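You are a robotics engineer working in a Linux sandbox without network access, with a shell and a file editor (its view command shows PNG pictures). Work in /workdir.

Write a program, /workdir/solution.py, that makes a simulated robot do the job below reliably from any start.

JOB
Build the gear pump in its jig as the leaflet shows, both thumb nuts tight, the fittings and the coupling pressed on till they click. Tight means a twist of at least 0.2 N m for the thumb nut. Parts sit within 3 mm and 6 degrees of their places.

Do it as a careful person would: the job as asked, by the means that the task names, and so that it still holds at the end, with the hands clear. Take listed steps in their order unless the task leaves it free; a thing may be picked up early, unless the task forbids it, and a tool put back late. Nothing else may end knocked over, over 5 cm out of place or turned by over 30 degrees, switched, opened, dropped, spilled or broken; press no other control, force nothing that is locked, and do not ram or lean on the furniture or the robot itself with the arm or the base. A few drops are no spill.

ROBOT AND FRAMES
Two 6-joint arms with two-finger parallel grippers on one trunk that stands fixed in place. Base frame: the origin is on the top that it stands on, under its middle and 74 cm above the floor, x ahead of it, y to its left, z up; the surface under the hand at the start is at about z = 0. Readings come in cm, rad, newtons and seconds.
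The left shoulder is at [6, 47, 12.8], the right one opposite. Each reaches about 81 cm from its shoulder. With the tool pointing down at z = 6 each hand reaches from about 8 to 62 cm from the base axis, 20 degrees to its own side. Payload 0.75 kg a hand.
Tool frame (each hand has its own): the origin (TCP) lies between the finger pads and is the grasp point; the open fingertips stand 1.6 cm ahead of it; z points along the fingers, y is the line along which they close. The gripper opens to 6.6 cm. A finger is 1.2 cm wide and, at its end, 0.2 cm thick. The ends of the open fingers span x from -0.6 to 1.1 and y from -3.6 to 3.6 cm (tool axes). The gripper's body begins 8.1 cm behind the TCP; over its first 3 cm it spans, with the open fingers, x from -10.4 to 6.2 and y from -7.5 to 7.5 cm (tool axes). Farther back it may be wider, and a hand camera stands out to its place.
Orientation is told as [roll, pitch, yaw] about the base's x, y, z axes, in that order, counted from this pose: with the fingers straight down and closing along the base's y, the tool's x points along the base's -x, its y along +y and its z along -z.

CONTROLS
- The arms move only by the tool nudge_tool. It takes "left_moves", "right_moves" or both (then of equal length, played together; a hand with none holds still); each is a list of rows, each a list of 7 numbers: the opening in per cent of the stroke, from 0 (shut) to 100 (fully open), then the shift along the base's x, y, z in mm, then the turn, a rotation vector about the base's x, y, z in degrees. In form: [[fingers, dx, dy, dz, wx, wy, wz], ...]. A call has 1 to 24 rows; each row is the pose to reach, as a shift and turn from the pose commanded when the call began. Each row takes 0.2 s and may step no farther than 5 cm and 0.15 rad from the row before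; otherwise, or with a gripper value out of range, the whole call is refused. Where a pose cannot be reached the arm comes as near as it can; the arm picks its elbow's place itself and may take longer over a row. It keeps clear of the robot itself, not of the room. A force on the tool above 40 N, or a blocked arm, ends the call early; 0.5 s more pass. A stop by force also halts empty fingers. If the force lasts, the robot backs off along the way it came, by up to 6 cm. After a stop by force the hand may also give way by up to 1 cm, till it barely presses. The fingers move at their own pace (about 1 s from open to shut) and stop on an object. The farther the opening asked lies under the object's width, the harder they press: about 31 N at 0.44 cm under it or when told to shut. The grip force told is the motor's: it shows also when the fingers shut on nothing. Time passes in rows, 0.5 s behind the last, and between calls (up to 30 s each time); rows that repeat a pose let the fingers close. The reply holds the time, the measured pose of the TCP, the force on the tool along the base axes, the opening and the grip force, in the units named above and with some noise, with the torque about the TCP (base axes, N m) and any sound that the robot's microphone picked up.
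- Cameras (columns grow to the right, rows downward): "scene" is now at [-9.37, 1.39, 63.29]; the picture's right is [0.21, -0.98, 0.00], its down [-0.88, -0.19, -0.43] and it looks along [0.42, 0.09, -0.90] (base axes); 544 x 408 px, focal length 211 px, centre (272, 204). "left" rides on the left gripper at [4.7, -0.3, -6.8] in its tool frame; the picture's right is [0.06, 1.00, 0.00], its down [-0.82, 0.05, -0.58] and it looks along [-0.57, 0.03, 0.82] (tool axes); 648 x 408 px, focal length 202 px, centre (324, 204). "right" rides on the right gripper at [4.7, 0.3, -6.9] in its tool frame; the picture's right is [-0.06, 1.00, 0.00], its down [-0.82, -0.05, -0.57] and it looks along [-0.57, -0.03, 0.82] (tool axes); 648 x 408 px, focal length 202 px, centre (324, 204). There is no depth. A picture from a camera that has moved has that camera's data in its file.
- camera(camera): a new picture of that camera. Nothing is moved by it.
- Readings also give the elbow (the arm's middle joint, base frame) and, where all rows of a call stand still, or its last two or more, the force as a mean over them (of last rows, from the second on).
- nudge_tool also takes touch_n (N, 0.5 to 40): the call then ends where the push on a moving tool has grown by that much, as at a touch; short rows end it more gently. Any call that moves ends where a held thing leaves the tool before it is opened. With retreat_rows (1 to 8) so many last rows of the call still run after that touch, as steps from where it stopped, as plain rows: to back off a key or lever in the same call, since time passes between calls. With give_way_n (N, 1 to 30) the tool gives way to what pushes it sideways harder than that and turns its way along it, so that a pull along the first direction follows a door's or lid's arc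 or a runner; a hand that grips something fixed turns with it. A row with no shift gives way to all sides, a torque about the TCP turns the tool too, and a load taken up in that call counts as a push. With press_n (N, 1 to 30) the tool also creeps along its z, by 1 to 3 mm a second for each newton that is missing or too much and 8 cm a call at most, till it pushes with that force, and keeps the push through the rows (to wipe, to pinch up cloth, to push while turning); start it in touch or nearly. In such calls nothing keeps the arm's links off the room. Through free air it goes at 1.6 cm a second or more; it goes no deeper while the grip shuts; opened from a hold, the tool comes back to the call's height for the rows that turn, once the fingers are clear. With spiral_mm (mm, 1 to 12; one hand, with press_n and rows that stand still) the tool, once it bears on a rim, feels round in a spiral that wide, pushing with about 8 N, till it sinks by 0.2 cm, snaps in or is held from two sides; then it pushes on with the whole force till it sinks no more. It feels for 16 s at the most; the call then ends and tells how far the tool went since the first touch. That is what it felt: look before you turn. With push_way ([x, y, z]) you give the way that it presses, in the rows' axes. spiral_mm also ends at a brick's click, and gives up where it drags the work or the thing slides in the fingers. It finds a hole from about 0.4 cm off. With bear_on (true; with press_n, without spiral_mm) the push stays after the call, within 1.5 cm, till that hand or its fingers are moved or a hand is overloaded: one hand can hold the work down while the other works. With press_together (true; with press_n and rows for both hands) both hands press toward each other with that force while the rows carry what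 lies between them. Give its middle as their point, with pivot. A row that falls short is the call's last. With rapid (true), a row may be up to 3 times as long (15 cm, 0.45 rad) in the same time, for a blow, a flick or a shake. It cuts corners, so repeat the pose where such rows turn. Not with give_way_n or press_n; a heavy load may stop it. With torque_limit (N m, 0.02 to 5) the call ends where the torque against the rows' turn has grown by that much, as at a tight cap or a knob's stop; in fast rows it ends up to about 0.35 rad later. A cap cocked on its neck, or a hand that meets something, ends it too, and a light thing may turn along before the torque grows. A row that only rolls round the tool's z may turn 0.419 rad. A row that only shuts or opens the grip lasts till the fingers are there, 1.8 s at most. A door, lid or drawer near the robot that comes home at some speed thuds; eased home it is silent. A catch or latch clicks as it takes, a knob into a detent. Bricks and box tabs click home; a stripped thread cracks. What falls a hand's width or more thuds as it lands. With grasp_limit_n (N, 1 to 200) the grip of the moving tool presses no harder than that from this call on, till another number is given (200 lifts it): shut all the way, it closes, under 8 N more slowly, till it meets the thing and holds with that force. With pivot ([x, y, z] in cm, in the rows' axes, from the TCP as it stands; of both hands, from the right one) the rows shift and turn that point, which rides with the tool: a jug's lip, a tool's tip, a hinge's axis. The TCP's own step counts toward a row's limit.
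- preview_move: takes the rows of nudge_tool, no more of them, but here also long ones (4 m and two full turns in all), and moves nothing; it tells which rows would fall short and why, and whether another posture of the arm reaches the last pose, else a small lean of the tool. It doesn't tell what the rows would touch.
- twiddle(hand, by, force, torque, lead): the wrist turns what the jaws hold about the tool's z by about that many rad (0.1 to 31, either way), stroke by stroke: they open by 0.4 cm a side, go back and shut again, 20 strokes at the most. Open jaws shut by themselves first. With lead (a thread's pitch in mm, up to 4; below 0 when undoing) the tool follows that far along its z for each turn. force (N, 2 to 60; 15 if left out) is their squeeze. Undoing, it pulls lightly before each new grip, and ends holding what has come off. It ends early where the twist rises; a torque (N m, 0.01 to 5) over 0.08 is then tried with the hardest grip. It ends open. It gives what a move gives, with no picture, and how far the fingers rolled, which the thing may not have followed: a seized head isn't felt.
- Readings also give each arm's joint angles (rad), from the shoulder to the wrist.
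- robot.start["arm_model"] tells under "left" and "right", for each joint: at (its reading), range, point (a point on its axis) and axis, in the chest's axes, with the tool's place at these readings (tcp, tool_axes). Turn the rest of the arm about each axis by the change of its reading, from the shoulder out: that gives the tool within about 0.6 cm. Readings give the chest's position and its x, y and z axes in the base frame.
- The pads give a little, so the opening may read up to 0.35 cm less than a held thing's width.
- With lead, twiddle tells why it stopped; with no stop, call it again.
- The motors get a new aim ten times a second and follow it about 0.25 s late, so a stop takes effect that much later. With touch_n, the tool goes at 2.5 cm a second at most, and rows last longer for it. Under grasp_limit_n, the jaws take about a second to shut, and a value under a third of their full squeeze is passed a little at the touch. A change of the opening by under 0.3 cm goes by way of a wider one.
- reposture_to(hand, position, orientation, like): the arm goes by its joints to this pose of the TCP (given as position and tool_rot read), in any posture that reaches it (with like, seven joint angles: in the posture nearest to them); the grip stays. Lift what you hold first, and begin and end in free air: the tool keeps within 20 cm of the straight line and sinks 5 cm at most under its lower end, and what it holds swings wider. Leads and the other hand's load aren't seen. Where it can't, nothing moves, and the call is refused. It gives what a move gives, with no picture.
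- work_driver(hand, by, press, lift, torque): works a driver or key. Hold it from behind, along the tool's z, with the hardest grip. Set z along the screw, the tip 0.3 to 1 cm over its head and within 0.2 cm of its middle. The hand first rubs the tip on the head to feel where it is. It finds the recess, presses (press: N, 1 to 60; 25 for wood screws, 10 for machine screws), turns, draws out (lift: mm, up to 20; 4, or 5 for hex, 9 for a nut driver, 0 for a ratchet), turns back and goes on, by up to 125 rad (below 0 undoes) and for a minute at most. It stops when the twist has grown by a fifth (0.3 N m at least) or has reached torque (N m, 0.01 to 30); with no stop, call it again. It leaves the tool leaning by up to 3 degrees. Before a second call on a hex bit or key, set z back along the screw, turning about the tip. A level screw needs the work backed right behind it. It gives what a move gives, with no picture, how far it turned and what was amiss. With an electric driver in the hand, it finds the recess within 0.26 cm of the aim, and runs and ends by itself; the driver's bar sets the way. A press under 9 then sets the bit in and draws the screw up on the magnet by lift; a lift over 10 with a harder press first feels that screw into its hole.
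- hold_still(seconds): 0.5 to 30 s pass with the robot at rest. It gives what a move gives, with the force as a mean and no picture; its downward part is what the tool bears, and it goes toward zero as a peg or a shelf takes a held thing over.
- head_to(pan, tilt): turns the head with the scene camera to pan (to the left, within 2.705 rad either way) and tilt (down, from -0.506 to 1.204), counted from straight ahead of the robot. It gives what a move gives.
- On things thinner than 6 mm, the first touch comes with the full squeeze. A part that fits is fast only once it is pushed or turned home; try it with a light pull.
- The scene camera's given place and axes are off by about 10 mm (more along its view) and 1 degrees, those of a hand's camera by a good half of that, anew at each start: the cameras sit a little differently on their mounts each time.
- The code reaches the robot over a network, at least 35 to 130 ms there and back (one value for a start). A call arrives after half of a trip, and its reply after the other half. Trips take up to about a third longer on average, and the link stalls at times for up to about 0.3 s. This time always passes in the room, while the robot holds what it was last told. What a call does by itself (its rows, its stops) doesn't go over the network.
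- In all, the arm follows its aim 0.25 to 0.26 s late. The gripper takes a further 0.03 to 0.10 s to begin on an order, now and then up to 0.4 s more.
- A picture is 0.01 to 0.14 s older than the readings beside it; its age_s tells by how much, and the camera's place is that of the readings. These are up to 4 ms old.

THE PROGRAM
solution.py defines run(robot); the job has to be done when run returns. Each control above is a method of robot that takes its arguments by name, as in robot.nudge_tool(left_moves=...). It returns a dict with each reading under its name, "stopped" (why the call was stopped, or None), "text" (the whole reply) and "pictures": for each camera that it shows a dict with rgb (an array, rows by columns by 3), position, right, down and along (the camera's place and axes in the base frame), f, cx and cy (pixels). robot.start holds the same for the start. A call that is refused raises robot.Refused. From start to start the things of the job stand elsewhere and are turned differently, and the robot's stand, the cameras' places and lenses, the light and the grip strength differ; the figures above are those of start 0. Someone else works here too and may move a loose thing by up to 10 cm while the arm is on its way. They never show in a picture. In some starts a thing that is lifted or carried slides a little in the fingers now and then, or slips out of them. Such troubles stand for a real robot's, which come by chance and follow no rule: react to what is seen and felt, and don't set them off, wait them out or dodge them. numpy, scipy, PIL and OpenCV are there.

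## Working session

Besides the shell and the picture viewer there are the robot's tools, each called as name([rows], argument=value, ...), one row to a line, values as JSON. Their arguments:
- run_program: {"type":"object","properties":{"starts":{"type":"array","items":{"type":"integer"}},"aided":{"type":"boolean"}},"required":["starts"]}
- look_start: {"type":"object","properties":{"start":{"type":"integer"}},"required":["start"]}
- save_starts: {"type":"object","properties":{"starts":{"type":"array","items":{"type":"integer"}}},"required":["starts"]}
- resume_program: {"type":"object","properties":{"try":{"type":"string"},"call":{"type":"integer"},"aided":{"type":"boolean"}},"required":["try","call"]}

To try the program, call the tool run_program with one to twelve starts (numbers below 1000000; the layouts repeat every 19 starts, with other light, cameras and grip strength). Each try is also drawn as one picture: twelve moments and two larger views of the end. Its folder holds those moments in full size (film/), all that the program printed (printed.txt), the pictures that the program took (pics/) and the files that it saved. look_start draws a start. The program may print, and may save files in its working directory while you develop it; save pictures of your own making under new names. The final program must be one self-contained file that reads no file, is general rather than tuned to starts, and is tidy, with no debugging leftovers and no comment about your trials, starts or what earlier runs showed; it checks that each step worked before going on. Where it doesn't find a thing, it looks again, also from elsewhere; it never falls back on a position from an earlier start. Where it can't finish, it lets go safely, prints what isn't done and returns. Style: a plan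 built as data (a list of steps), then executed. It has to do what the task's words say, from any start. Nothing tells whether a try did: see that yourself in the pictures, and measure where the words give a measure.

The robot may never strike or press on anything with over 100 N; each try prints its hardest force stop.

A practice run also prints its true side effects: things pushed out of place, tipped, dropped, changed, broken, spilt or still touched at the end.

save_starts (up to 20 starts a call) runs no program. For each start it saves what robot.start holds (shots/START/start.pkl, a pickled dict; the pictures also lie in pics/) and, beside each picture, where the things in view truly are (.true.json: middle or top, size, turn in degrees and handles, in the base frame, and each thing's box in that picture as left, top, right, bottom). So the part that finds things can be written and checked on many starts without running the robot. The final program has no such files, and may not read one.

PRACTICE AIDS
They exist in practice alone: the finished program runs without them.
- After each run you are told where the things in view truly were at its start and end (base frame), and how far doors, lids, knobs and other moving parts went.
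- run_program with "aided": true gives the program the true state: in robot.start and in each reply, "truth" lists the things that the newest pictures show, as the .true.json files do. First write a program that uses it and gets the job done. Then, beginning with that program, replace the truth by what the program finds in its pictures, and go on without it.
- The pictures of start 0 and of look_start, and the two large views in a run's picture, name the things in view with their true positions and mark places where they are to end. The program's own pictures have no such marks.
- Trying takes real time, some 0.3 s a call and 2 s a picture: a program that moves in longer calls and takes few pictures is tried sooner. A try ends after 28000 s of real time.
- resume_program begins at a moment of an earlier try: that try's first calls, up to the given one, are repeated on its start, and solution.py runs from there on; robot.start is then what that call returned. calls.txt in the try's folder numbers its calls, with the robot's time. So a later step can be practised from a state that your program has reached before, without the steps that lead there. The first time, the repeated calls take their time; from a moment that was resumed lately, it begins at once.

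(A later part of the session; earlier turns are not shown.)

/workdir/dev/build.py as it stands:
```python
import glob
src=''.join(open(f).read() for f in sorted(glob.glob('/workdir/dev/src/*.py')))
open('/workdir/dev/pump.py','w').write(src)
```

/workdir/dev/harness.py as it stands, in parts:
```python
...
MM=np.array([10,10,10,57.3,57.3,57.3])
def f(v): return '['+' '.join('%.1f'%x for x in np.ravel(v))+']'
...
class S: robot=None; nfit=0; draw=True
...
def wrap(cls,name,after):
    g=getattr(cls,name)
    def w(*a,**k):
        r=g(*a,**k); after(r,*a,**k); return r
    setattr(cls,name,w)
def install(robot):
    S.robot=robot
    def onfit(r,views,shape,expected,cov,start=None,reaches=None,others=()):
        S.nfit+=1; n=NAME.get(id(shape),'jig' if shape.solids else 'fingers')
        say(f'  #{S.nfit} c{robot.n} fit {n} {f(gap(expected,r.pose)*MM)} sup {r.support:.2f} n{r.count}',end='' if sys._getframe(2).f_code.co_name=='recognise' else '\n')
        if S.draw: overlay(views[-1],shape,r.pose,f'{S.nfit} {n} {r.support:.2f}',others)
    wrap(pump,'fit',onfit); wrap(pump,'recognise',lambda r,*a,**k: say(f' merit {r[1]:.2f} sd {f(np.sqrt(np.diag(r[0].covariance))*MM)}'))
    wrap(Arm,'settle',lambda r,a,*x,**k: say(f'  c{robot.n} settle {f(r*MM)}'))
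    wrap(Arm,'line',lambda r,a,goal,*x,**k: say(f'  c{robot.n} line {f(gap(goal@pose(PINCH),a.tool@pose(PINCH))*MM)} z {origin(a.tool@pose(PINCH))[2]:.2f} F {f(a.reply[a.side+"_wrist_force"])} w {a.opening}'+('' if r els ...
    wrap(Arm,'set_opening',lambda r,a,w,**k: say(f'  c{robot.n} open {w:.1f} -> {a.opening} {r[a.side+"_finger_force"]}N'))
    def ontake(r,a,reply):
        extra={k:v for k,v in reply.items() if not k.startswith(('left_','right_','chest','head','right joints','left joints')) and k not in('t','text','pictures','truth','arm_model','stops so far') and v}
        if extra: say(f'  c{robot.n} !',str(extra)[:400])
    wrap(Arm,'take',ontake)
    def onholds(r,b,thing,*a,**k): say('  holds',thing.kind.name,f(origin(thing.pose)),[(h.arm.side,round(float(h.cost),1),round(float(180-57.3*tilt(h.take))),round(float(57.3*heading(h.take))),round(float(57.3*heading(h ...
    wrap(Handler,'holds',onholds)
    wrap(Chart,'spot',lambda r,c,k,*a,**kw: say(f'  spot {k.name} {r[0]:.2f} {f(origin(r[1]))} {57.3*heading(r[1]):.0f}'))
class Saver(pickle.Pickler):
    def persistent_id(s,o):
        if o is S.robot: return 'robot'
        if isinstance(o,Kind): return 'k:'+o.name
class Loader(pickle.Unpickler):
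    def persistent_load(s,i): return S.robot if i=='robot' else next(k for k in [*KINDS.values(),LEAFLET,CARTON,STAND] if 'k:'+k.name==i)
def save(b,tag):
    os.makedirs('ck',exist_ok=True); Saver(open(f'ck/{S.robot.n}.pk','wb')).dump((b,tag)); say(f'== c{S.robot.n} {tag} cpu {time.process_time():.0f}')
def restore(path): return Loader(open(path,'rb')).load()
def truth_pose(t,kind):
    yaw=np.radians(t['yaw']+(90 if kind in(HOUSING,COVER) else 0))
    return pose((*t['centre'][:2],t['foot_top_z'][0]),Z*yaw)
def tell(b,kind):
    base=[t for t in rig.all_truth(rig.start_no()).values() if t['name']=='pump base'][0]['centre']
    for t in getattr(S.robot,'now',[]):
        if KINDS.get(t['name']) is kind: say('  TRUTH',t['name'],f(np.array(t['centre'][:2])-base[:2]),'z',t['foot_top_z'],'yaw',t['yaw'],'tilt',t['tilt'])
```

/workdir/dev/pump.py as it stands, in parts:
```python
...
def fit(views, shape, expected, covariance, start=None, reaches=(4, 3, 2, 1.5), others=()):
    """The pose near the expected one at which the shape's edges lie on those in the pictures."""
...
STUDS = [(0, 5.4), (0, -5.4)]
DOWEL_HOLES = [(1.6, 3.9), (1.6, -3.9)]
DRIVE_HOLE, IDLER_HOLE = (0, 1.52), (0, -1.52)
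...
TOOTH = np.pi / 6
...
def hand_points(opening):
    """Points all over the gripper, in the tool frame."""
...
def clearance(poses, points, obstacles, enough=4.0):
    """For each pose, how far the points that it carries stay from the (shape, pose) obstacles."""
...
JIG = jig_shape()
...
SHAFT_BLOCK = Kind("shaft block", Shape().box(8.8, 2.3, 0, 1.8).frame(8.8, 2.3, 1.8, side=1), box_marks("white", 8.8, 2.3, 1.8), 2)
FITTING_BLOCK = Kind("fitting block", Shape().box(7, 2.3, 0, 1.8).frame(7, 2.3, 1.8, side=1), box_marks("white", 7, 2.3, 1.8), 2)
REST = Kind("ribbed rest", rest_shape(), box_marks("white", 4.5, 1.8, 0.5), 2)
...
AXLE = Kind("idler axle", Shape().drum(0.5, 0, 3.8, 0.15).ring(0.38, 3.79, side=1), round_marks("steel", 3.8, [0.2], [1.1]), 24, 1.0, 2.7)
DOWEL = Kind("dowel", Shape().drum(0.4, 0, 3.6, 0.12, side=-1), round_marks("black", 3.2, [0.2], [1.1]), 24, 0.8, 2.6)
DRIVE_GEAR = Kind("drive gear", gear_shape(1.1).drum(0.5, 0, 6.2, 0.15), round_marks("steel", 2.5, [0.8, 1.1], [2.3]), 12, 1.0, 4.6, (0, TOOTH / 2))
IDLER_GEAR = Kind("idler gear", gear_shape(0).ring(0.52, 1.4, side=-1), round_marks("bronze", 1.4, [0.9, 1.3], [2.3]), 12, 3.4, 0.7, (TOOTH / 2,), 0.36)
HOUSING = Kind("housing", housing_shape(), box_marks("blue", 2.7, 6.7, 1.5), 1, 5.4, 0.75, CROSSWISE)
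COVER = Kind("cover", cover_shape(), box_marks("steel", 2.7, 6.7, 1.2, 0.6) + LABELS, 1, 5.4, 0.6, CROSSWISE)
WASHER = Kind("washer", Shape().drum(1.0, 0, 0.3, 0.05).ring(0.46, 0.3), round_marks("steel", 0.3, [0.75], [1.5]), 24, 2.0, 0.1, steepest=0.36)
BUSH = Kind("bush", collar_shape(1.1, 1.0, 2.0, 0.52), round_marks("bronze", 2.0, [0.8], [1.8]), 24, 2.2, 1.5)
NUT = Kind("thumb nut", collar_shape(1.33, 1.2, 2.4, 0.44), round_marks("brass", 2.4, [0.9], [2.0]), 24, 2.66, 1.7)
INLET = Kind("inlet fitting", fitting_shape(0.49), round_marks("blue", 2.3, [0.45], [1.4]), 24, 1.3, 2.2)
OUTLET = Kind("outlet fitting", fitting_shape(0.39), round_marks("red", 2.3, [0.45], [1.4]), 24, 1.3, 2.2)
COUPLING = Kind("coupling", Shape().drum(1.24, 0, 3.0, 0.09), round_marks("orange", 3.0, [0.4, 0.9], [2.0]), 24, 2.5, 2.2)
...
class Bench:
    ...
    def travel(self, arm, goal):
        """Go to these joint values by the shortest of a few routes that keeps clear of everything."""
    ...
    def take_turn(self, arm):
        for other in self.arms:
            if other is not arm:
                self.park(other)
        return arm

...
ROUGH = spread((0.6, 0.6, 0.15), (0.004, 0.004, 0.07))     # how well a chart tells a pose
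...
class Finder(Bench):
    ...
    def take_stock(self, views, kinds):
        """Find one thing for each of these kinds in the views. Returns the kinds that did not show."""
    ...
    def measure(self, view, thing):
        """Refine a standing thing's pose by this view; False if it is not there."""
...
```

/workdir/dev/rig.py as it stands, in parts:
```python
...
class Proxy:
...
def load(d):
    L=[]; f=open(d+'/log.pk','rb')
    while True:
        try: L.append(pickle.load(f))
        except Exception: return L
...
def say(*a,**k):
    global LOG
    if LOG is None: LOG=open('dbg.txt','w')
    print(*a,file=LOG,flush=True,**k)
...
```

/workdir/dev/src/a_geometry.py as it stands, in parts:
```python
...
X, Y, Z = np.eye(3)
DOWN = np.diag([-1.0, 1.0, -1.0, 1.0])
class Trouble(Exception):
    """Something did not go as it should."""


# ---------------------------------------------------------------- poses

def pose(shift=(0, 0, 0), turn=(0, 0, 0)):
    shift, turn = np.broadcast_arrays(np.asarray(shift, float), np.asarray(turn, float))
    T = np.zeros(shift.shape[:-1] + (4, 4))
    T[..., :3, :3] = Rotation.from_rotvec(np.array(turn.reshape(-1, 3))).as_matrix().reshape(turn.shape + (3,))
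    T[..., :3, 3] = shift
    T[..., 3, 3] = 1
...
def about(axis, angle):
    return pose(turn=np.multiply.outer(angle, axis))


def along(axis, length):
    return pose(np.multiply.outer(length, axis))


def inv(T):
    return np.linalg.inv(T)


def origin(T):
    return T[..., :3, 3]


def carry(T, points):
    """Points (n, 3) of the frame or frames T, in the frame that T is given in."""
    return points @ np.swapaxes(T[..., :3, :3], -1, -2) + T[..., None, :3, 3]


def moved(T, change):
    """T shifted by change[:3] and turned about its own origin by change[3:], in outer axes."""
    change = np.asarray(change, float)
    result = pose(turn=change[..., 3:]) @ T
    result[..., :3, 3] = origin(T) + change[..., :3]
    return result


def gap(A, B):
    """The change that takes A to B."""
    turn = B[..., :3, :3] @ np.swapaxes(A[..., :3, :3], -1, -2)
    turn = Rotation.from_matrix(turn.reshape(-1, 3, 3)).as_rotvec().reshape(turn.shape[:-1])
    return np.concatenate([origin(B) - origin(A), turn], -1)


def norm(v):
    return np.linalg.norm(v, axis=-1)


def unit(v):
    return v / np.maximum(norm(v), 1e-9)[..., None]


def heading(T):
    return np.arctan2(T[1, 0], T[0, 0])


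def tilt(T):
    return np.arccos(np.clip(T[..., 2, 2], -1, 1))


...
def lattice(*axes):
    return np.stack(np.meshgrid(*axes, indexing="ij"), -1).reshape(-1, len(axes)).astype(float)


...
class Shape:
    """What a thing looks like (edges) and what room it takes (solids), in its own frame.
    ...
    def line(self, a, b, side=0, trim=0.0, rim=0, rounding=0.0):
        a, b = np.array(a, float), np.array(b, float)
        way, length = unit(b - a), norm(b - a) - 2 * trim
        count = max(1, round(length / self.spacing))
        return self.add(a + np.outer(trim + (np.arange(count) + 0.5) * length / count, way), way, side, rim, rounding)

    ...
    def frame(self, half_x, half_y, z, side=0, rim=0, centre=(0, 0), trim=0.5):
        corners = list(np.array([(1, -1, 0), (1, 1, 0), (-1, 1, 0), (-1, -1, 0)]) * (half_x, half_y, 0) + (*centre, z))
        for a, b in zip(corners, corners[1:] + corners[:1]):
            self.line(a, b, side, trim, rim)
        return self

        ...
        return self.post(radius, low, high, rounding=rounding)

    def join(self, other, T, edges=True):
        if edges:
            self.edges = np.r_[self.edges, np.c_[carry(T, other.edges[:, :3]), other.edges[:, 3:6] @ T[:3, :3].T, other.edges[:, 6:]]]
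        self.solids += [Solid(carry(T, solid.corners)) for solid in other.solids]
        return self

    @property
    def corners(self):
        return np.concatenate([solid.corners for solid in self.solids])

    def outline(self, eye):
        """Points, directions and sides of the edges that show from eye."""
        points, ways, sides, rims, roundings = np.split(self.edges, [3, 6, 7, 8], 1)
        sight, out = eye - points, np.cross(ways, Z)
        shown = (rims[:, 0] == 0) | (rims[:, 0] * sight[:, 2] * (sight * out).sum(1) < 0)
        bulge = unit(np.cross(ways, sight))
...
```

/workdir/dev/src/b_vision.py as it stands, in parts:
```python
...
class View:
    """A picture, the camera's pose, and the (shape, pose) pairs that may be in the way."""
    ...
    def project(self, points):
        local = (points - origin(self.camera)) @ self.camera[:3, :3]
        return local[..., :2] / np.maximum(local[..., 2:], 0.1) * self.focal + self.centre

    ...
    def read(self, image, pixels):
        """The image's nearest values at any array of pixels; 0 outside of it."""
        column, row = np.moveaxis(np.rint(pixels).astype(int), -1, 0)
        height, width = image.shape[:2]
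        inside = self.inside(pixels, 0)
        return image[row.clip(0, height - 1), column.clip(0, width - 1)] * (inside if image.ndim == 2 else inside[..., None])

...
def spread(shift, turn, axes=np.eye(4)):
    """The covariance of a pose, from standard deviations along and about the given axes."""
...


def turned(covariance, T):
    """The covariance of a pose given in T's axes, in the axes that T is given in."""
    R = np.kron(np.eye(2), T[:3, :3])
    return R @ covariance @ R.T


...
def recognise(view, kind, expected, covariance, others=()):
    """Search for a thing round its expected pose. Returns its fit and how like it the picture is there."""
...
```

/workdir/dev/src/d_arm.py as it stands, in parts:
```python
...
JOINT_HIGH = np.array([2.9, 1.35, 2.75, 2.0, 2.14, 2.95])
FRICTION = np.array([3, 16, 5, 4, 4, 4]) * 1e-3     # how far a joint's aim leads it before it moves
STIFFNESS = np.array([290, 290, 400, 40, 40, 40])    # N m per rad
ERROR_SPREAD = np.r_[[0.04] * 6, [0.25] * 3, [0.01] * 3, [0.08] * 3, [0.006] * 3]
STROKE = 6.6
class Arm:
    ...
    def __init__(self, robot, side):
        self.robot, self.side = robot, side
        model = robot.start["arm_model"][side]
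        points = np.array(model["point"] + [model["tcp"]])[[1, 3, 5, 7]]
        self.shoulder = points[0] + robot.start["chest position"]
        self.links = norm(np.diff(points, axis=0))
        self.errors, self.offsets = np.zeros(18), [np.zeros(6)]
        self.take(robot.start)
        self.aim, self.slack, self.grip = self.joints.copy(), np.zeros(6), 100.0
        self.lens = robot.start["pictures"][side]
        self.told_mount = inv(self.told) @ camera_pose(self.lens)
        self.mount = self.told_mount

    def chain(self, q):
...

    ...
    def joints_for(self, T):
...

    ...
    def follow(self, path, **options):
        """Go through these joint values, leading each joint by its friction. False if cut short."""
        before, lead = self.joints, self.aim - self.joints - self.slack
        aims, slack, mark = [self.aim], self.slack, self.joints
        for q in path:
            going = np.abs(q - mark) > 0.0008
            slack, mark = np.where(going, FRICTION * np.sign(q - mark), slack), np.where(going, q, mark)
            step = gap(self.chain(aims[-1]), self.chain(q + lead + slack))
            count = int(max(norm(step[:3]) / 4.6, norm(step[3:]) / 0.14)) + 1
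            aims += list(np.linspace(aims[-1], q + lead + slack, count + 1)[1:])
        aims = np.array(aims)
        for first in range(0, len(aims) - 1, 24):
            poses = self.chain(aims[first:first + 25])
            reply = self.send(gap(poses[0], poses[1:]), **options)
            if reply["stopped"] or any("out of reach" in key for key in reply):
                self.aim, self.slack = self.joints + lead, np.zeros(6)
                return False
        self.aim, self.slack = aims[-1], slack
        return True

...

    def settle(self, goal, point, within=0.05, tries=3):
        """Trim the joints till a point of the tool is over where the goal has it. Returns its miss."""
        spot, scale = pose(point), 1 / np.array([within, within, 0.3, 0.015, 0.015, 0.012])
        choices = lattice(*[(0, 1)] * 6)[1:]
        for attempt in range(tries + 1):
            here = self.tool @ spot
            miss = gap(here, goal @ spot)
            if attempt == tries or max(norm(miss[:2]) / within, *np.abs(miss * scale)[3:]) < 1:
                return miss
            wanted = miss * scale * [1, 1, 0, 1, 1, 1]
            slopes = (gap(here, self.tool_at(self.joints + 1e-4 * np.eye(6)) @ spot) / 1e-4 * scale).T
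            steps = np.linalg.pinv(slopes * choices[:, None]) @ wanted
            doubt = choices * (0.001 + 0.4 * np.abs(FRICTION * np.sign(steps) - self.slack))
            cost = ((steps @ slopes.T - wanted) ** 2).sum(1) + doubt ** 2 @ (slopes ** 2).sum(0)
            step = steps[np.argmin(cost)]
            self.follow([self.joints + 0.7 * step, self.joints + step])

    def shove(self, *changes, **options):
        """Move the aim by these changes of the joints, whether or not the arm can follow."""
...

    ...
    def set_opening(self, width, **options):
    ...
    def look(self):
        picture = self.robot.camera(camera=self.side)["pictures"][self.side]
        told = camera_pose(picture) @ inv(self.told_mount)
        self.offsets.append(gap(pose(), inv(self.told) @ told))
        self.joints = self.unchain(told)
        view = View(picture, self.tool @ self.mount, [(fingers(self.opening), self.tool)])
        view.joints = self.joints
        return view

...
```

View /workdir/tmp/a.png

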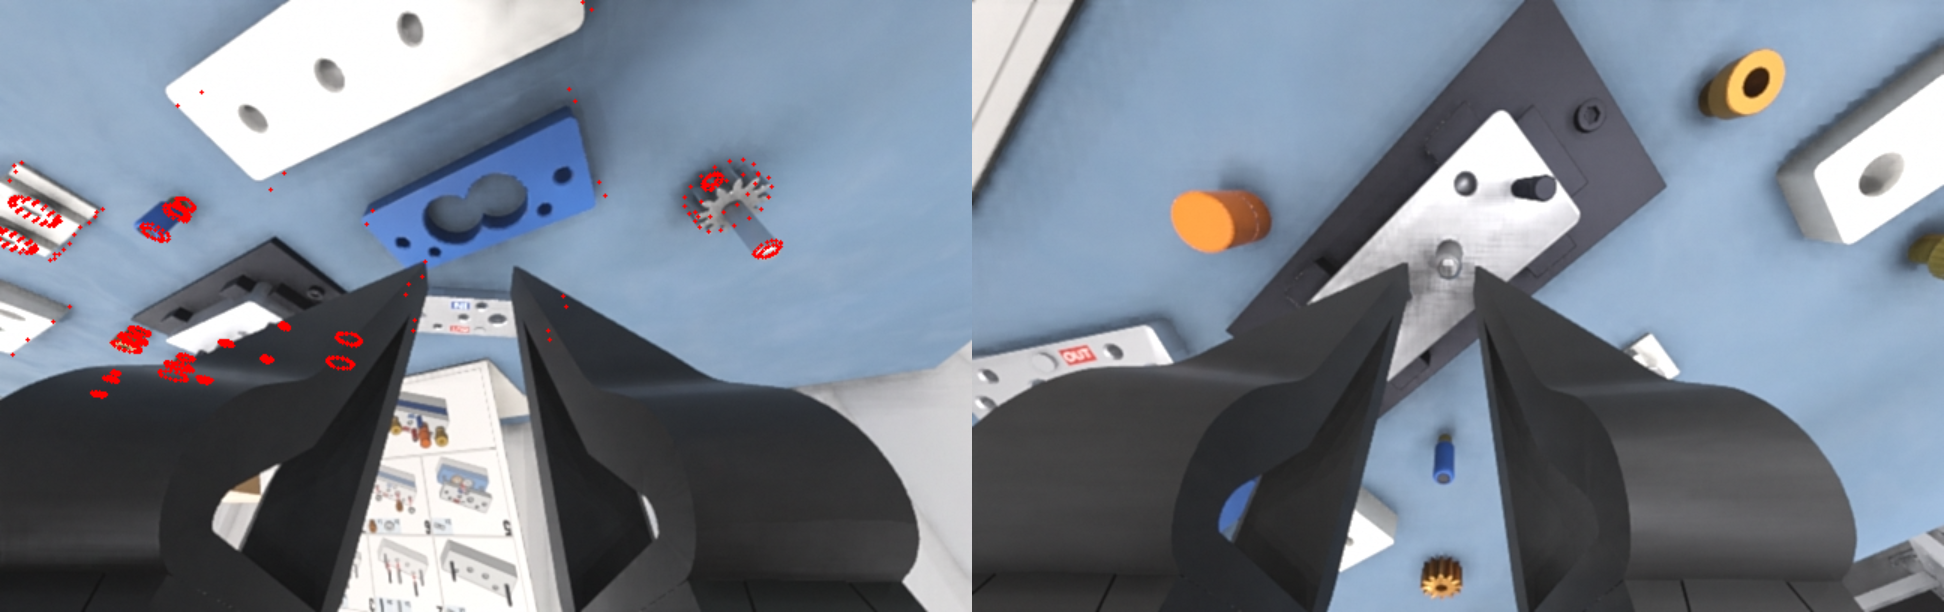

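```bash
cd /workdir && python - <<'E'
s=open('dev/src/d_arm.py').read()
s=s.replace("FRICTION = np.array([3, 16, 5, 4, 4, 4]) * 1e-3     # how far a joint's aim leads it before it moves\n","")
s=s.replace('''    @property
    def tool(self):''','''    def friction(self, q):
        """How far each joint's aim leads it before it moves; the shoulder's grows with the reach."""
        reach = self.links[0] * np.sin(q[1]) + self.links[1] * np.sin(q[1] + q[2])
        return np.array([2.5, np.interp(reach, (16, 38, 56), (9, 18, 21)), 5, 2.5, 3.5, 3]) * 1e-3

    @property
    def tool(self):''')
a=s.index('        before, lead = self.joints'); b=s.index('        aims = np.array(aims)')
s=s[:a]+'''        ways, mark, aims = self.ways, self.joints, [self.aim]
        lead = self.aim - mark - ways * self.friction(mark)
        for q in path:
            going = np.abs(q - mark) > 0.0008
            ways, mark = np.where(going, np.sign(q - mark), ways), np.where(going, q, mark)
            aim = q + lead + ways * self.friction(q)
            step = gap(self.chain(aims[-1]), self.chain(aim))
            aims += list(np.linspace(aims[-1], aim, int(max(norm(step[:3]) / 4.6, norm(step[3:]) / 0.14)) + 2)[1:])
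'''+s[b:]
s=s.replace('''                self.aim, self.slack = self.joints + lead, np.zeros(6)
                return False
        self.aim, self.slack = aims[-1], slack
''','''                self.aim, self.ways = self.joints, np.zeros(6)
                return False
        self.aim, self.ways = aims[-1], ways
''')
s=s.replace("self.aim, self.slack, self.grip = self.joints.copy(), np.zeros(6), 100.0","self.aim, self.ways, self.grip = self.joints, np.zeros(6), 100.0")
s=s.replace("0.4 * np.abs(FRICTION * np.sign(steps) - self.slack))","0.4 * self.friction(self.joints) * np.abs(np.sign(steps) - self.ways))")
s=s.replace('''    def settle(''','''    def lower(self, goal, steer=True, push=0.55):
        """Go down to goal in steps, or till the aim is that far beyond what holds the tool up.

        Returns how far above goal the tool stays. Without steer it keeps its own line.
        """
        rest, owed, left = self.aim - self.joints, 0.0, gap(goal, self.tool)[2]
        while left > 0.08 and owed < push:
            step = 0.3 if owed else min(left, 0.7)
            going = self.line(pose((left - step) * Z) @ goal if steer else pose(-step * Z) @ self.tool, 0.35)
            progress, left = left - gap(goal, self.tool)[2], gap(goal, self.tool)[2]
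            if not going:
                return left
            owed = owed + step - progress if progress < 0.5 * step else 0.0
            rest = rest if owed else self.aim - self.joints
        if owed:
            self.shove(self.joints + rest - self.aim)
        return left

    def settle(''')
s=s.replace('''        view = View(picture''','''        view = View(picture''')
open('dev/src/d_arm.py','w').write(s)
E
cat > dev/src/g_handling.py <<'E'


# ---------------------------------------------------------------- picking and placing

PINCH = np.array([0.3, 0, 1.55])    # where the fingers hold a thing, in the tool frame
RELAY = 9.0                         # the strain that makes it worth putting a thing down on the way


@dataclass
class Hold:
    """A way to take a thing from where it is to where it is to be."""
    arm: Arm
    take: np.ndarray    # the tool's pose at either end
    put: np.ndarray
    goal: np.ndarray    # the thing's pose at the end
    strain: float


class Handler(Finder):

    def strain(self, arm, poses, opening, width, obstacles):
        """How awkward each of these poses of the tool is; infinite where it cannot be had."""
        joints = arm.joints_for(poses)
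        room = np.minimum(arm.room(joints), arm.room(arm.joints_for(pose(3.5 * Z) @ poses)) + 0.05)
        good = (room > 0.04) & (poses[..., 2, 2] < -0.5)
        points, shut = hand_points(min(opening, STROKE)), hand_points(width)
        points = np.r_[points, shut[shut[:, 2] > 0]]
        clear = np.minimum(clearance(poses[good], points, obstacles, 1.2), carry(poses[good], points[points[:, 2] < 0])[..., 2].min(-1))
        strains = np.full(good.shape, np.inf)
        strains[good] = (3 * (1.2 - clear) ** 2 + 60 * np.maximum(0.2 - clear, 0) + 6 * np.maximum(0.3 - room[good], 0)
                         + joints[good][:, 3] ** 2 + 0.05 * np.abs(joints[good][:, 5]))
        return strains

    def best_hold(self, thing, start, goal, arms, steepest):
        """The least awkward way to take the thing from start to goal, leaning no more than steepest there."""
        kind, obstacles, holds = thing.kind, self.obstacles(thing), []
        bearings, leans = lattice(kind.bearings, np.radians(np.arange(-180, 180, 7.5))).T
        grasps = pose(kind.grip * Z) @ about(Z, bearings) @ about(Y, leans) @ DOWN @ pose(-PINCH)
        ends = [T @ kind.spins @ grasps[:, None] for T in (start, goal)]
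        leans = [np.pi - tilt(poses) for poses in ends]
        fair = (leans[0].min(1) < (kind.steepest if tilt(start) < 0.1 and tilt(goal) < 0.1 else 1)) & (leans[1].min(1) < steepest)
        for arm in arms:
            strains = [self.strain(arm, poses[fair], kind.width + gape, kind.width, obstacles)
                       + lean[fair] + 3 * lean[fair] ** 2 + 30 * poses[fair][..., 2, 1] ** 2
                       for poses, gape, lean in zip(ends, (1.8, 0.8), leans)]
            totals = strains[0].min(1) + strains[1].min(1)
            if np.isfinite(totals).any():
                best = np.argmin(totals)
                holds.append(Hold(arm, *(poses[fair][best, np.argmin(strain[best])] for poses, strain in zip(ends, strains)), goal, totals[best]))
        return min(holds, key=lambda hold: hold.strain, default=Hold(None, start, goal, goal, np.inf))

    def free_spots(self, thing):
        """A few places on the bench with room for a hand, where both arms come."""
        spots = lattice(np.arange(12, 44, 2), np.arange(-24, 25, 2), [0])
        size = norm(thing.kind.shape.corners[:, :2]).max()
        room = clearance(pose(spots), np.array([[0, 0, 0.3], [0, 0, 2]]), self.obstacles(thing), size + 5) - size
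        reach = np.max([norm((spots - arm.shoulder)[:, :2]) for arm in self.arms], 0)
        merit, chosen = room - 0.4 * np.maximum(reach - 54, 0) - 0.02 * norm(spots - origin(thing.pose)), []
        for _ in range(3):
            chosen.append(spots[np.argmax(merit)])
            merit[norm(spots - chosen[-1]) < 5] = -np.inf
        return chosen

    def next_hold(self, thing, goal, steepest):
        """The hold that takes the thing to goal, or else to a place from which that is easier."""
        kind = thing.kind
        best = self.best_hold(thing, thing.pose, goal, self.arms, steepest)
        least = best.strain
        if least < RELAY:
            return best
        if tilt(thing.pose) > 2.4:
            rests = [about(Z, yaw) @ T for T in kind.rests()[:1] for yaw in np.arange(4) * np.pi / 2]
        else:
            rests = about(Z, np.arange(4) * np.pi / 2 if kind.turns == 1 else [0.0])
        for spot in self.free_spots(thing):
            for T in pose(spot) @ np.array(rests):
                first = self.best_hold(thing, thing.pose, T, self.arms, 1.0)
                if first.strain + RELAY - 2 < least:
                    total = first.strain + RELAY - 2 + (self.best_hold(thing, T, goal, self.arms, steepest).strain if tilt(T) < 0.1 else 0)
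                    if total < least:
                        best, least = first, total
        if least > 60:
            raise Trouble(f"no hand can bring the {kind.name} to its place")
        return best

    def reach_up(self, arm, T, *rises):
        """Joints for T raised by the first of these heights that the arm can reach."""
        joints = arm.joints_for(along(Z, rises) @ T)
        return joints[np.argmax(arm.room(joints) > 0)]

    def first_look(self, arm, thing, take, over):
        """Look at the thing from above the grasp, and from another side than the grasp itself will."""
        shifts = lattice((-3.5, -2, 0), (-2.5, 0, 2.5), (-4, -2.5, -1))
        poses = pose(over * Z) @ take @ pose(shifts)
        joints, middle = arm.joints_for(poses), carry(thing.pose, thing.kind.middle[None])[0]
        rows = View(arm.lens, pose()).project(carry(inv(poses @ arm.mount), middle[None]))[:, 0, 1]
        parallax = norm(unit(origin(poses @ arm.mount) - middle) - unit(origin(take @ arm.mount) - middle))
        merit = (parallax - 0.03 * shifts[:, 2] - 0.02 * np.maximum(65 - rows, 0) - 9 * (arm.room(joints) < 0)
                 - 0.06 * np.abs(shifts[:, 1]) + clearance(poses, hand_points(STROKE)[::2], self.obstacles(), 2))
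        self.travel(arm, joints[np.argmax(merit)])
        return arm.look()

    def pick(self, thing, hold, steepest, rise):
        """Look at the thing, grasp it and lift it that far. Returns the hold as it came out."""
        kind, arm = thing.kind, self.take_turn(hold.arm)
        over = carry(thing.pose, kind.shape.corners)[:, 2].max() - carry(hold.take, PINCH[None])[0, 2] + 1.3
        arm.grip = min(100 * (kind.width + 1.8) / STROKE, 100)
        if not self.measure(self.first_look(arm, thing, hold.take, over), thing):
            raise Lost(thing)
        hold, before = self.best_hold(thing, thing.pose, hold.goal, [arm], steepest), thing.pose
        if hold.strain > 40:
            raise Trouble(f"the {arm.side} hand cannot take the {kind.name} as it lies")
        self.travel(arm, self.reach_up(arm, hold.take, over + 1.5, over + 0.5))
        arm.line(pose(over * Z) @ hold.take)
        if not self.measure(arm.look(), thing):
            raise Lost(thing)
        take = self.tool_for(kind, inv(hold.take) @ before, thing.pose, hold.take)
        take[2, 3] += max(0.06 - carry(take, hand_points(kind.width))[:, 2].min(), 0)
        arm.line(pose(0.7 * Z) @ take, 0.8)
        arm.settle(take, PINCH, 0.1, 2)
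        if arm.lower(take) < 0.3:
            arm.set_opening(0)
        if abs(arm.opening - kind.width + 0.15) > 0.35:
            self.withdraw(arm, kind.width + 1.8, over)
            thing.doubt = ROUGH
            raise Trouble(f"the fingers missed the {kind.name}")
        held = inv(arm.tool) @ thing.pose
        held[1, 3] -= carry(held, kind.grip * Z[None])[0, 1]
        doubt = turned(thing.doubt, inv(arm.tool)) + spread((0.04, 0.03, 0.04), (0.01, 0.015, 0.02))
        thing.holder, thing.pose, thing.doubt = arm, held, doubt
        arm.line(pose(rise * Z) @ arm.tool, 0.8)
        return hold

    def tool_for(self, kind, held, goal, near):
        """The tool's pose, turned much as near is, at which a thing held so is at goal."""
        if kind.round:
            now = near @ held
            return moved(now, np.r_[origin(goal) - origin(now), np.cross(now[:3, 2], goal[:3, 2])]) @ inv(held)
        poses = goal @ kind.spins @ inv(held)
        return poses[np.argmin(norm(gap(near, poses)[:, 3:]))]

    def measure_held(self, view, thing):
        """Refine a held thing's pose by this view."""
        tool = thing.holder.tool
        doubt = turned(thing.doubt + spread((0.04, 0.01, 0.04), (0.003, 0.01, 0.005)), tool)
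        found, merit = recognise(view, thing.kind, tool @ thing.pose, doubt)
        thing.pose, thing.doubt = inv(tool) @ found.pose, turned(found.covariance, inv(tool))

    def withdraw(self, arm, opening, rise):
        arm.set_opening(opening)
        arm.line(pose(rise * Z) @ arm.tool, 1.0)

    def let_go(self, thing):
        arm = thing.holder
        thing.holder, thing.pose, thing.doubt = None, arm.tool @ thing.pose, spread(0.12, 0.02)
        top = carry(thing.pose, thing.kind.shape.corners)[:, 2].max()
        self.withdraw(arm, thing.kind.width + 0.8, top - carry(arm.tool, PINCH[None])[0, 2] + 2)

    def set_down(self, thing, hold):
        """Put the held thing on the bench."""
        arm = thing.holder
        self.travel(arm, self.reach_up(arm, self.tool_for(thing.kind, thing.pose, hold.goal, hold.put), 3, 2))
        self.measure_held(arm.look(), thing)
        goal = self.tool_for(thing.kind, thing.pose, hold.goal, hold.put)
        arm.line(pose(0.8 * Z) @ goal, 0.8)
        arm.lower(pose(-0.6 * Z) @ goal, push=0.3)
        self.let_go(thing)
        thing.pose, thing.doubt = self.tool_for(thing.kind, pose(), pose(origin(thing.pose) * [1, 1, 0] + hold.goal[2, 3] * Z) @ pose(-origin(hold.goal)) @ hold.goal, thing.pose), ROUGH
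E
cat > dev/src/h_job.py <<'E'


# ---------------------------------------------------------------- the job

@dataclass
class Step:
    """Fit a part of this kind. Heights are those of its underside, in the jig's frame."""
    kind: Kind
    place: tuple
    seat: float         # where it ends
    entry: float        # where its close fit begins
    clear: float        # above which it meets nothing
    finish: str = "rest"


class Builder(Handler):

    def fitted(self, kind):
        return [thing for thing in self.things if thing.fitted and thing.kind is kind]

    def sight_jig(self, view, arm):
        """Where the jig lies as the arm reckons at this moment."""
        shape = Shape().join(JIG, pose())
        for thing in self.things:
            if thing.fitted:
                shape.join(thing.kind.shape, inv(self.jig) @ thing.pose, edges=thing.kind in (HOUSING, COVER))
        others = [(thing.kind.shape, arm.tool @ thing.pose if thing.holder else thing.pose) for thing in self.things if not thing.fitted]
        found = fit([view], shape, self.jig, spread(0.1, 0.005), others=others)
        return found.pose if found.support > 0.4 else self.jig

    def seat_of(self, step, jig):
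        """The pose in which the step leaves its part."""
        turn = 0.0
        if step.kind is IDLER_GEAR:
            turn = TOOTH / 2 - heading(inv(jig) @ self.fitted(DRIVE_GEAR)[0].pose)
        return jig @ pose((*step.place, step.seat), turn * Z)

    def line_up(self, thing, step, put, height):
        """Hold the part that high over its place and look at both. Returns the tool's pose for its seat."""
        arm = thing.holder
        view = arm.look()
        self.measure_held(view, thing)
        jig = self.sight_jig(view, arm)
        if step.kind is IDLER_GEAR:
            mate = self.fitted(DRIVE_GEAR)[0]
            found = fit([view], mate.kind.shape, jig @ inv(self.jig) @ mate.pose, spread(0.05, (0.01, 0.01, 0.03)), others=[(thing.kind.shape, arm.tool @ thing.pose)])
            mate.pose = self.jig @ inv(jig) @ found.pose
        return self.tool_for(thing.kind, thing.pose, jig @ inv(self.jig) @ self.seat_of(step, self.jig), put)

    def insert(self, thing, step, put):
        """Lower the held part to its seat. Returns how far above it the part stays."""
        arm, entry, clear = thing.holder, step.entry - step.seat, step.clear - step.seat
        target = self.tool_for(thing.kind, thing.pose, self.seat_of(step, self.jig), put)
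        self.travel(arm, self.reach_up(arm, target, clear + 2.5, clear + 1.6))
        arm.line(pose((clear + 1.2) * Z) @ target, 0.8)
        target = self.line_up(thing, step, put, clear + 1.2)
        if clear > entry:
            arm.lower(pose((clear + 0.4) * Z) @ target)
            arm.settle(target, origin(thing.pose), 0.07)
        arm.lower(pose((entry + 0.45) * Z) @ target)
        target = self.line_up(thing, step, put, entry + 0.45)
        arm.settle(target, origin(thing.pose))
        if arm.lower(pose(max(entry - 0.4, 0) * Z) @ target) < 0.15:
            arm.lower(pose(-0.15 * Z) @ target, steer=False)
        return gap(target, arm.tool)[2]
E
python - <<'E'
s=open('/workdir/dev/src/a_geometry.py').read()
s=s.replace('''    """Something did not go as it should."""
''','''    """Something did not go as it should."""


class Lost(Trouble):
    """A thing is not where it was thought to be."""

    def __init__(self, thing):
        super().__init__(f"the {thing.kind.name} is not where it was")
        self.thing = thing
''')
open('/workdir/dev/src/a_geometry.py','w').write(s)
s=open('/workdir/dev/harness.py').read()
a=s.index("    def onholds"); b=s.index("    wrap(Chart")
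s=s[:a]+'''    def onhold(h,b,thing,start,goal,*a,**k):
        if sys._getframe(2).f_code.co_name!='next_hold' or len(a)==2 and 0: say('  hold',thing.kind.name,f(origin(start)),'->',f(origin(h.goal)),h.arm and h.arm.side,round(float(h.strain),1),'lean',round(float(180-57.3*tilt(h.take))),'yaws',round(float(57.3*heading(h.take))),round(float(57.3*heading(h.put))))
    wrap(Handler,'best_hold',onhold); wrap(Handler,'next_hold',lambda h,b,thing,*a: onhold(h,b,thing,thing.pose,None))
    wrap(Arm,'lower',lambda r,a,goal,*x,**k: say(f'  c{robot.n} lower {f(gap(goal@pose(PINCH),a.tool@pose(PINCH))*MM)} z {origin(a.tool@pose(PINCH))[2]:.2f} F {f(a.reply[a.side+"_wrist_force"])} w {a.opening}'))
'''+s[b:]
s=s.replace("""wrap(Arm,'line',lambda r,a,goal,*x,**k: say(""","""wrap(Arm,'line',lambda r,a,goal,*x,**k: (not r or sys._getframe(2).f_code.co_name!='lower') and say(""")
s=s.replace("def restore(path): return Loader(open(path,'rb')).load()","""def restore(path): return Loader(open(path,'rb')).load()
def resume(run,n):
    b,tag=restore(f'/workdir/runs/{run}/ck/{n}.pk'); S.robot.n=n; b.__class__=Builder
    for a in b.arms:
        if not hasattr(a,'ways'): a.ways=np.sign(a.slack)
    return b,tag""")
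s=s.replace("        if o is S.robot: return 'robot'","        if o is S.robot: return 'robot'\n        if o is ROUGH: return 'rough'").replace("return S.robot if i=='robot' else","return S.robot if i=='robot' else ROUGH if i=='rough' else")
open('/workdir/dev/harness.py','w').write(s)
E
python dev/build.py
cat > solution.py <<'E'
import sys; sys.path.insert(0,'/workdir/dev')
from harness import *
def run(robot):
    robot=rig.Proxy(robot); install(robot)
    b,_=resume('014_start16',54); b.things=[]
    b.take_stock(restore('/workdir/runs/014_start16/views.pk'),[HOUSING,COVER,SHAFT_BLOCK,FITTING_BLOCK,REST,NUT,NUT,COUPLING,IDLER_GEAR,BUSH,INLET,OUTLET,DRIVE_GEAR,AXLE,DOWEL,DOWEL,WASHER,WASHER])
    steps=[Step(AXLE,IDLER_HOLE,1.8,3,3),*[Step(DOWEL,p,1.8,3,3) for p in DOWEL_HOLES],Step(DRIVE_GEAR,DRIVE_HOLE,1.9,3,3),Step(IDLER_GEAR,IDLER_HOLE,3,4.4,5.6),
       Step(HOUSING,(0,0),3,5.4,8.1),Step(COVER,(0,0),4.5,5.6,8.1),*[Step(WASHER,p,5.7,6.7,6.7) for p in STUDS],Step(BUSH,DRIVE_HOLE,4.7,8.1,8.1)]
    for step in steps:
        kind=step.kind; save(b,kind.name)
        thing=next(t for t in b.things if t.kind is kind and not t.fitted); seat=b.seat_of(step,b.jig)
        try:
            while True:
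                hold=b.pick(thing,b.next_hold(thing,seat,kind.steepest),kind.steepest,2.5); arm=thing.holder
                if hold.goal is seat: break
                b.set_down(thing,hold)
            short=b.insert(thing,step,hold.put); say('short',round(short,2))
            if short>.4: save(b,'stuck'); arm.look(); break
            b.let_go(thing); thing.fitted=True
            b.measure(arm.look(),thing); say('  seat',f(gap(seat,thing.pose)*MM)); tell(b,kind)
            if kind.turns!=12: thing.pose=seat
        except Trouble as e: say('TROUBLE',e); break
    save(b,'end'); print('ok')
E
```

```text
(no output)
```

resume_program(try="014_start16", call=54, aided=true)

```text
start 16: the program ran to its end; ended at 485 s after 263 calls; force stops 0; side effects: gp washer1 is still touched; picture: runs/016_start16/film.png
truly, at the start (base frame, cm): idler axle middle [12.6, 35.6, 1.9], turned 56.0 degrees; drive gear middle [30.6, 32.3, 3.1], turned -155.0 degrees; idler gear middle [6.8, 11.8, 0.7], turned -101.0 degrees; gear housing middle [25.4, 19.3, 0.8], turned -91.0 degrees; pump cover middle [35.4, 14.3, 0.6], turned -121.0 degrees; flanged bush middle [23.1, -20.8, 1.0], turned -24.0 degrees; small washer middle [13.0, -5.5, 1.4], turned -91.0 degrees; small washer middle [13.0, -10.7, 1.4], turned -91.0 degrees; inlet fitting middle [17.0, 1.8, 1.6], turned 84.0 degrees; outlet fitting middle [26.9, -37.4, 1.6], turned 104.0 degrees; thumb nut middle [28.7, -23.3, 1.2], turned -146.0 degrees; thumb nut middle [9.0, -26.1, 1.2], turned 140.0 degrees; drive coupling middle [34.4, -0.7, 1.5], turned 37.0 degrees; pump base middle [26.5, -6.0, 3.8], turned -90.0 degrees; pump leaflet middle [52.9, -10.4, 13.3], turned -91.0 degrees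; shaft block middle [16.7, 18.4, 0.9], turned -96.0 degrees
truly, at the end (base frame, cm): dowel middle [28.1, -10.0, 3.6], turned 73.0 degrees; dowel middle [28.1, -2.1, 3.6], turned -65.0 degrees; idler axle middle [26.5, -7.6, 3.7], turned -99.0 degrees; drive gear middle [26.5, -4.5, 5.0], turned -180.0 degrees; gear housing middle [26.5, -6.1, 3.8], turned -90.0 degrees; pump cover middle [26.4, -6.1, 5.1], turned -90.0 degrees; flanged bush middle [23.1, -20.8, 1.0], turned -24.0 degrees; small washer middle [26.4, -0.7, 5.9], turned -28.0 degrees; small washer middle [26.5, -11.2, 6.9], turned -28.0 degrees; inlet fitting middle [17.0, 1.8, 1.6], turned 84.0 degrees; outlet fitting middle [26.9, -37.4, 1.6], turned 104.0 degrees; thumb nut middle [28.7, -23.3, 1.2], turned -146.0 degrees; thumb nut middle [9.0, -26.1, 1.2], turned 140.0 degrees; drive coupling middle [34.4, -0.7, 1.5], turned 37.0 degrees; pump base middle [26.5, -6.0, 3.8], turned -90.0 degrees; ribbed rest middle [13.0, -8.1, 0.6], turned -91.0 degrees
ok
```

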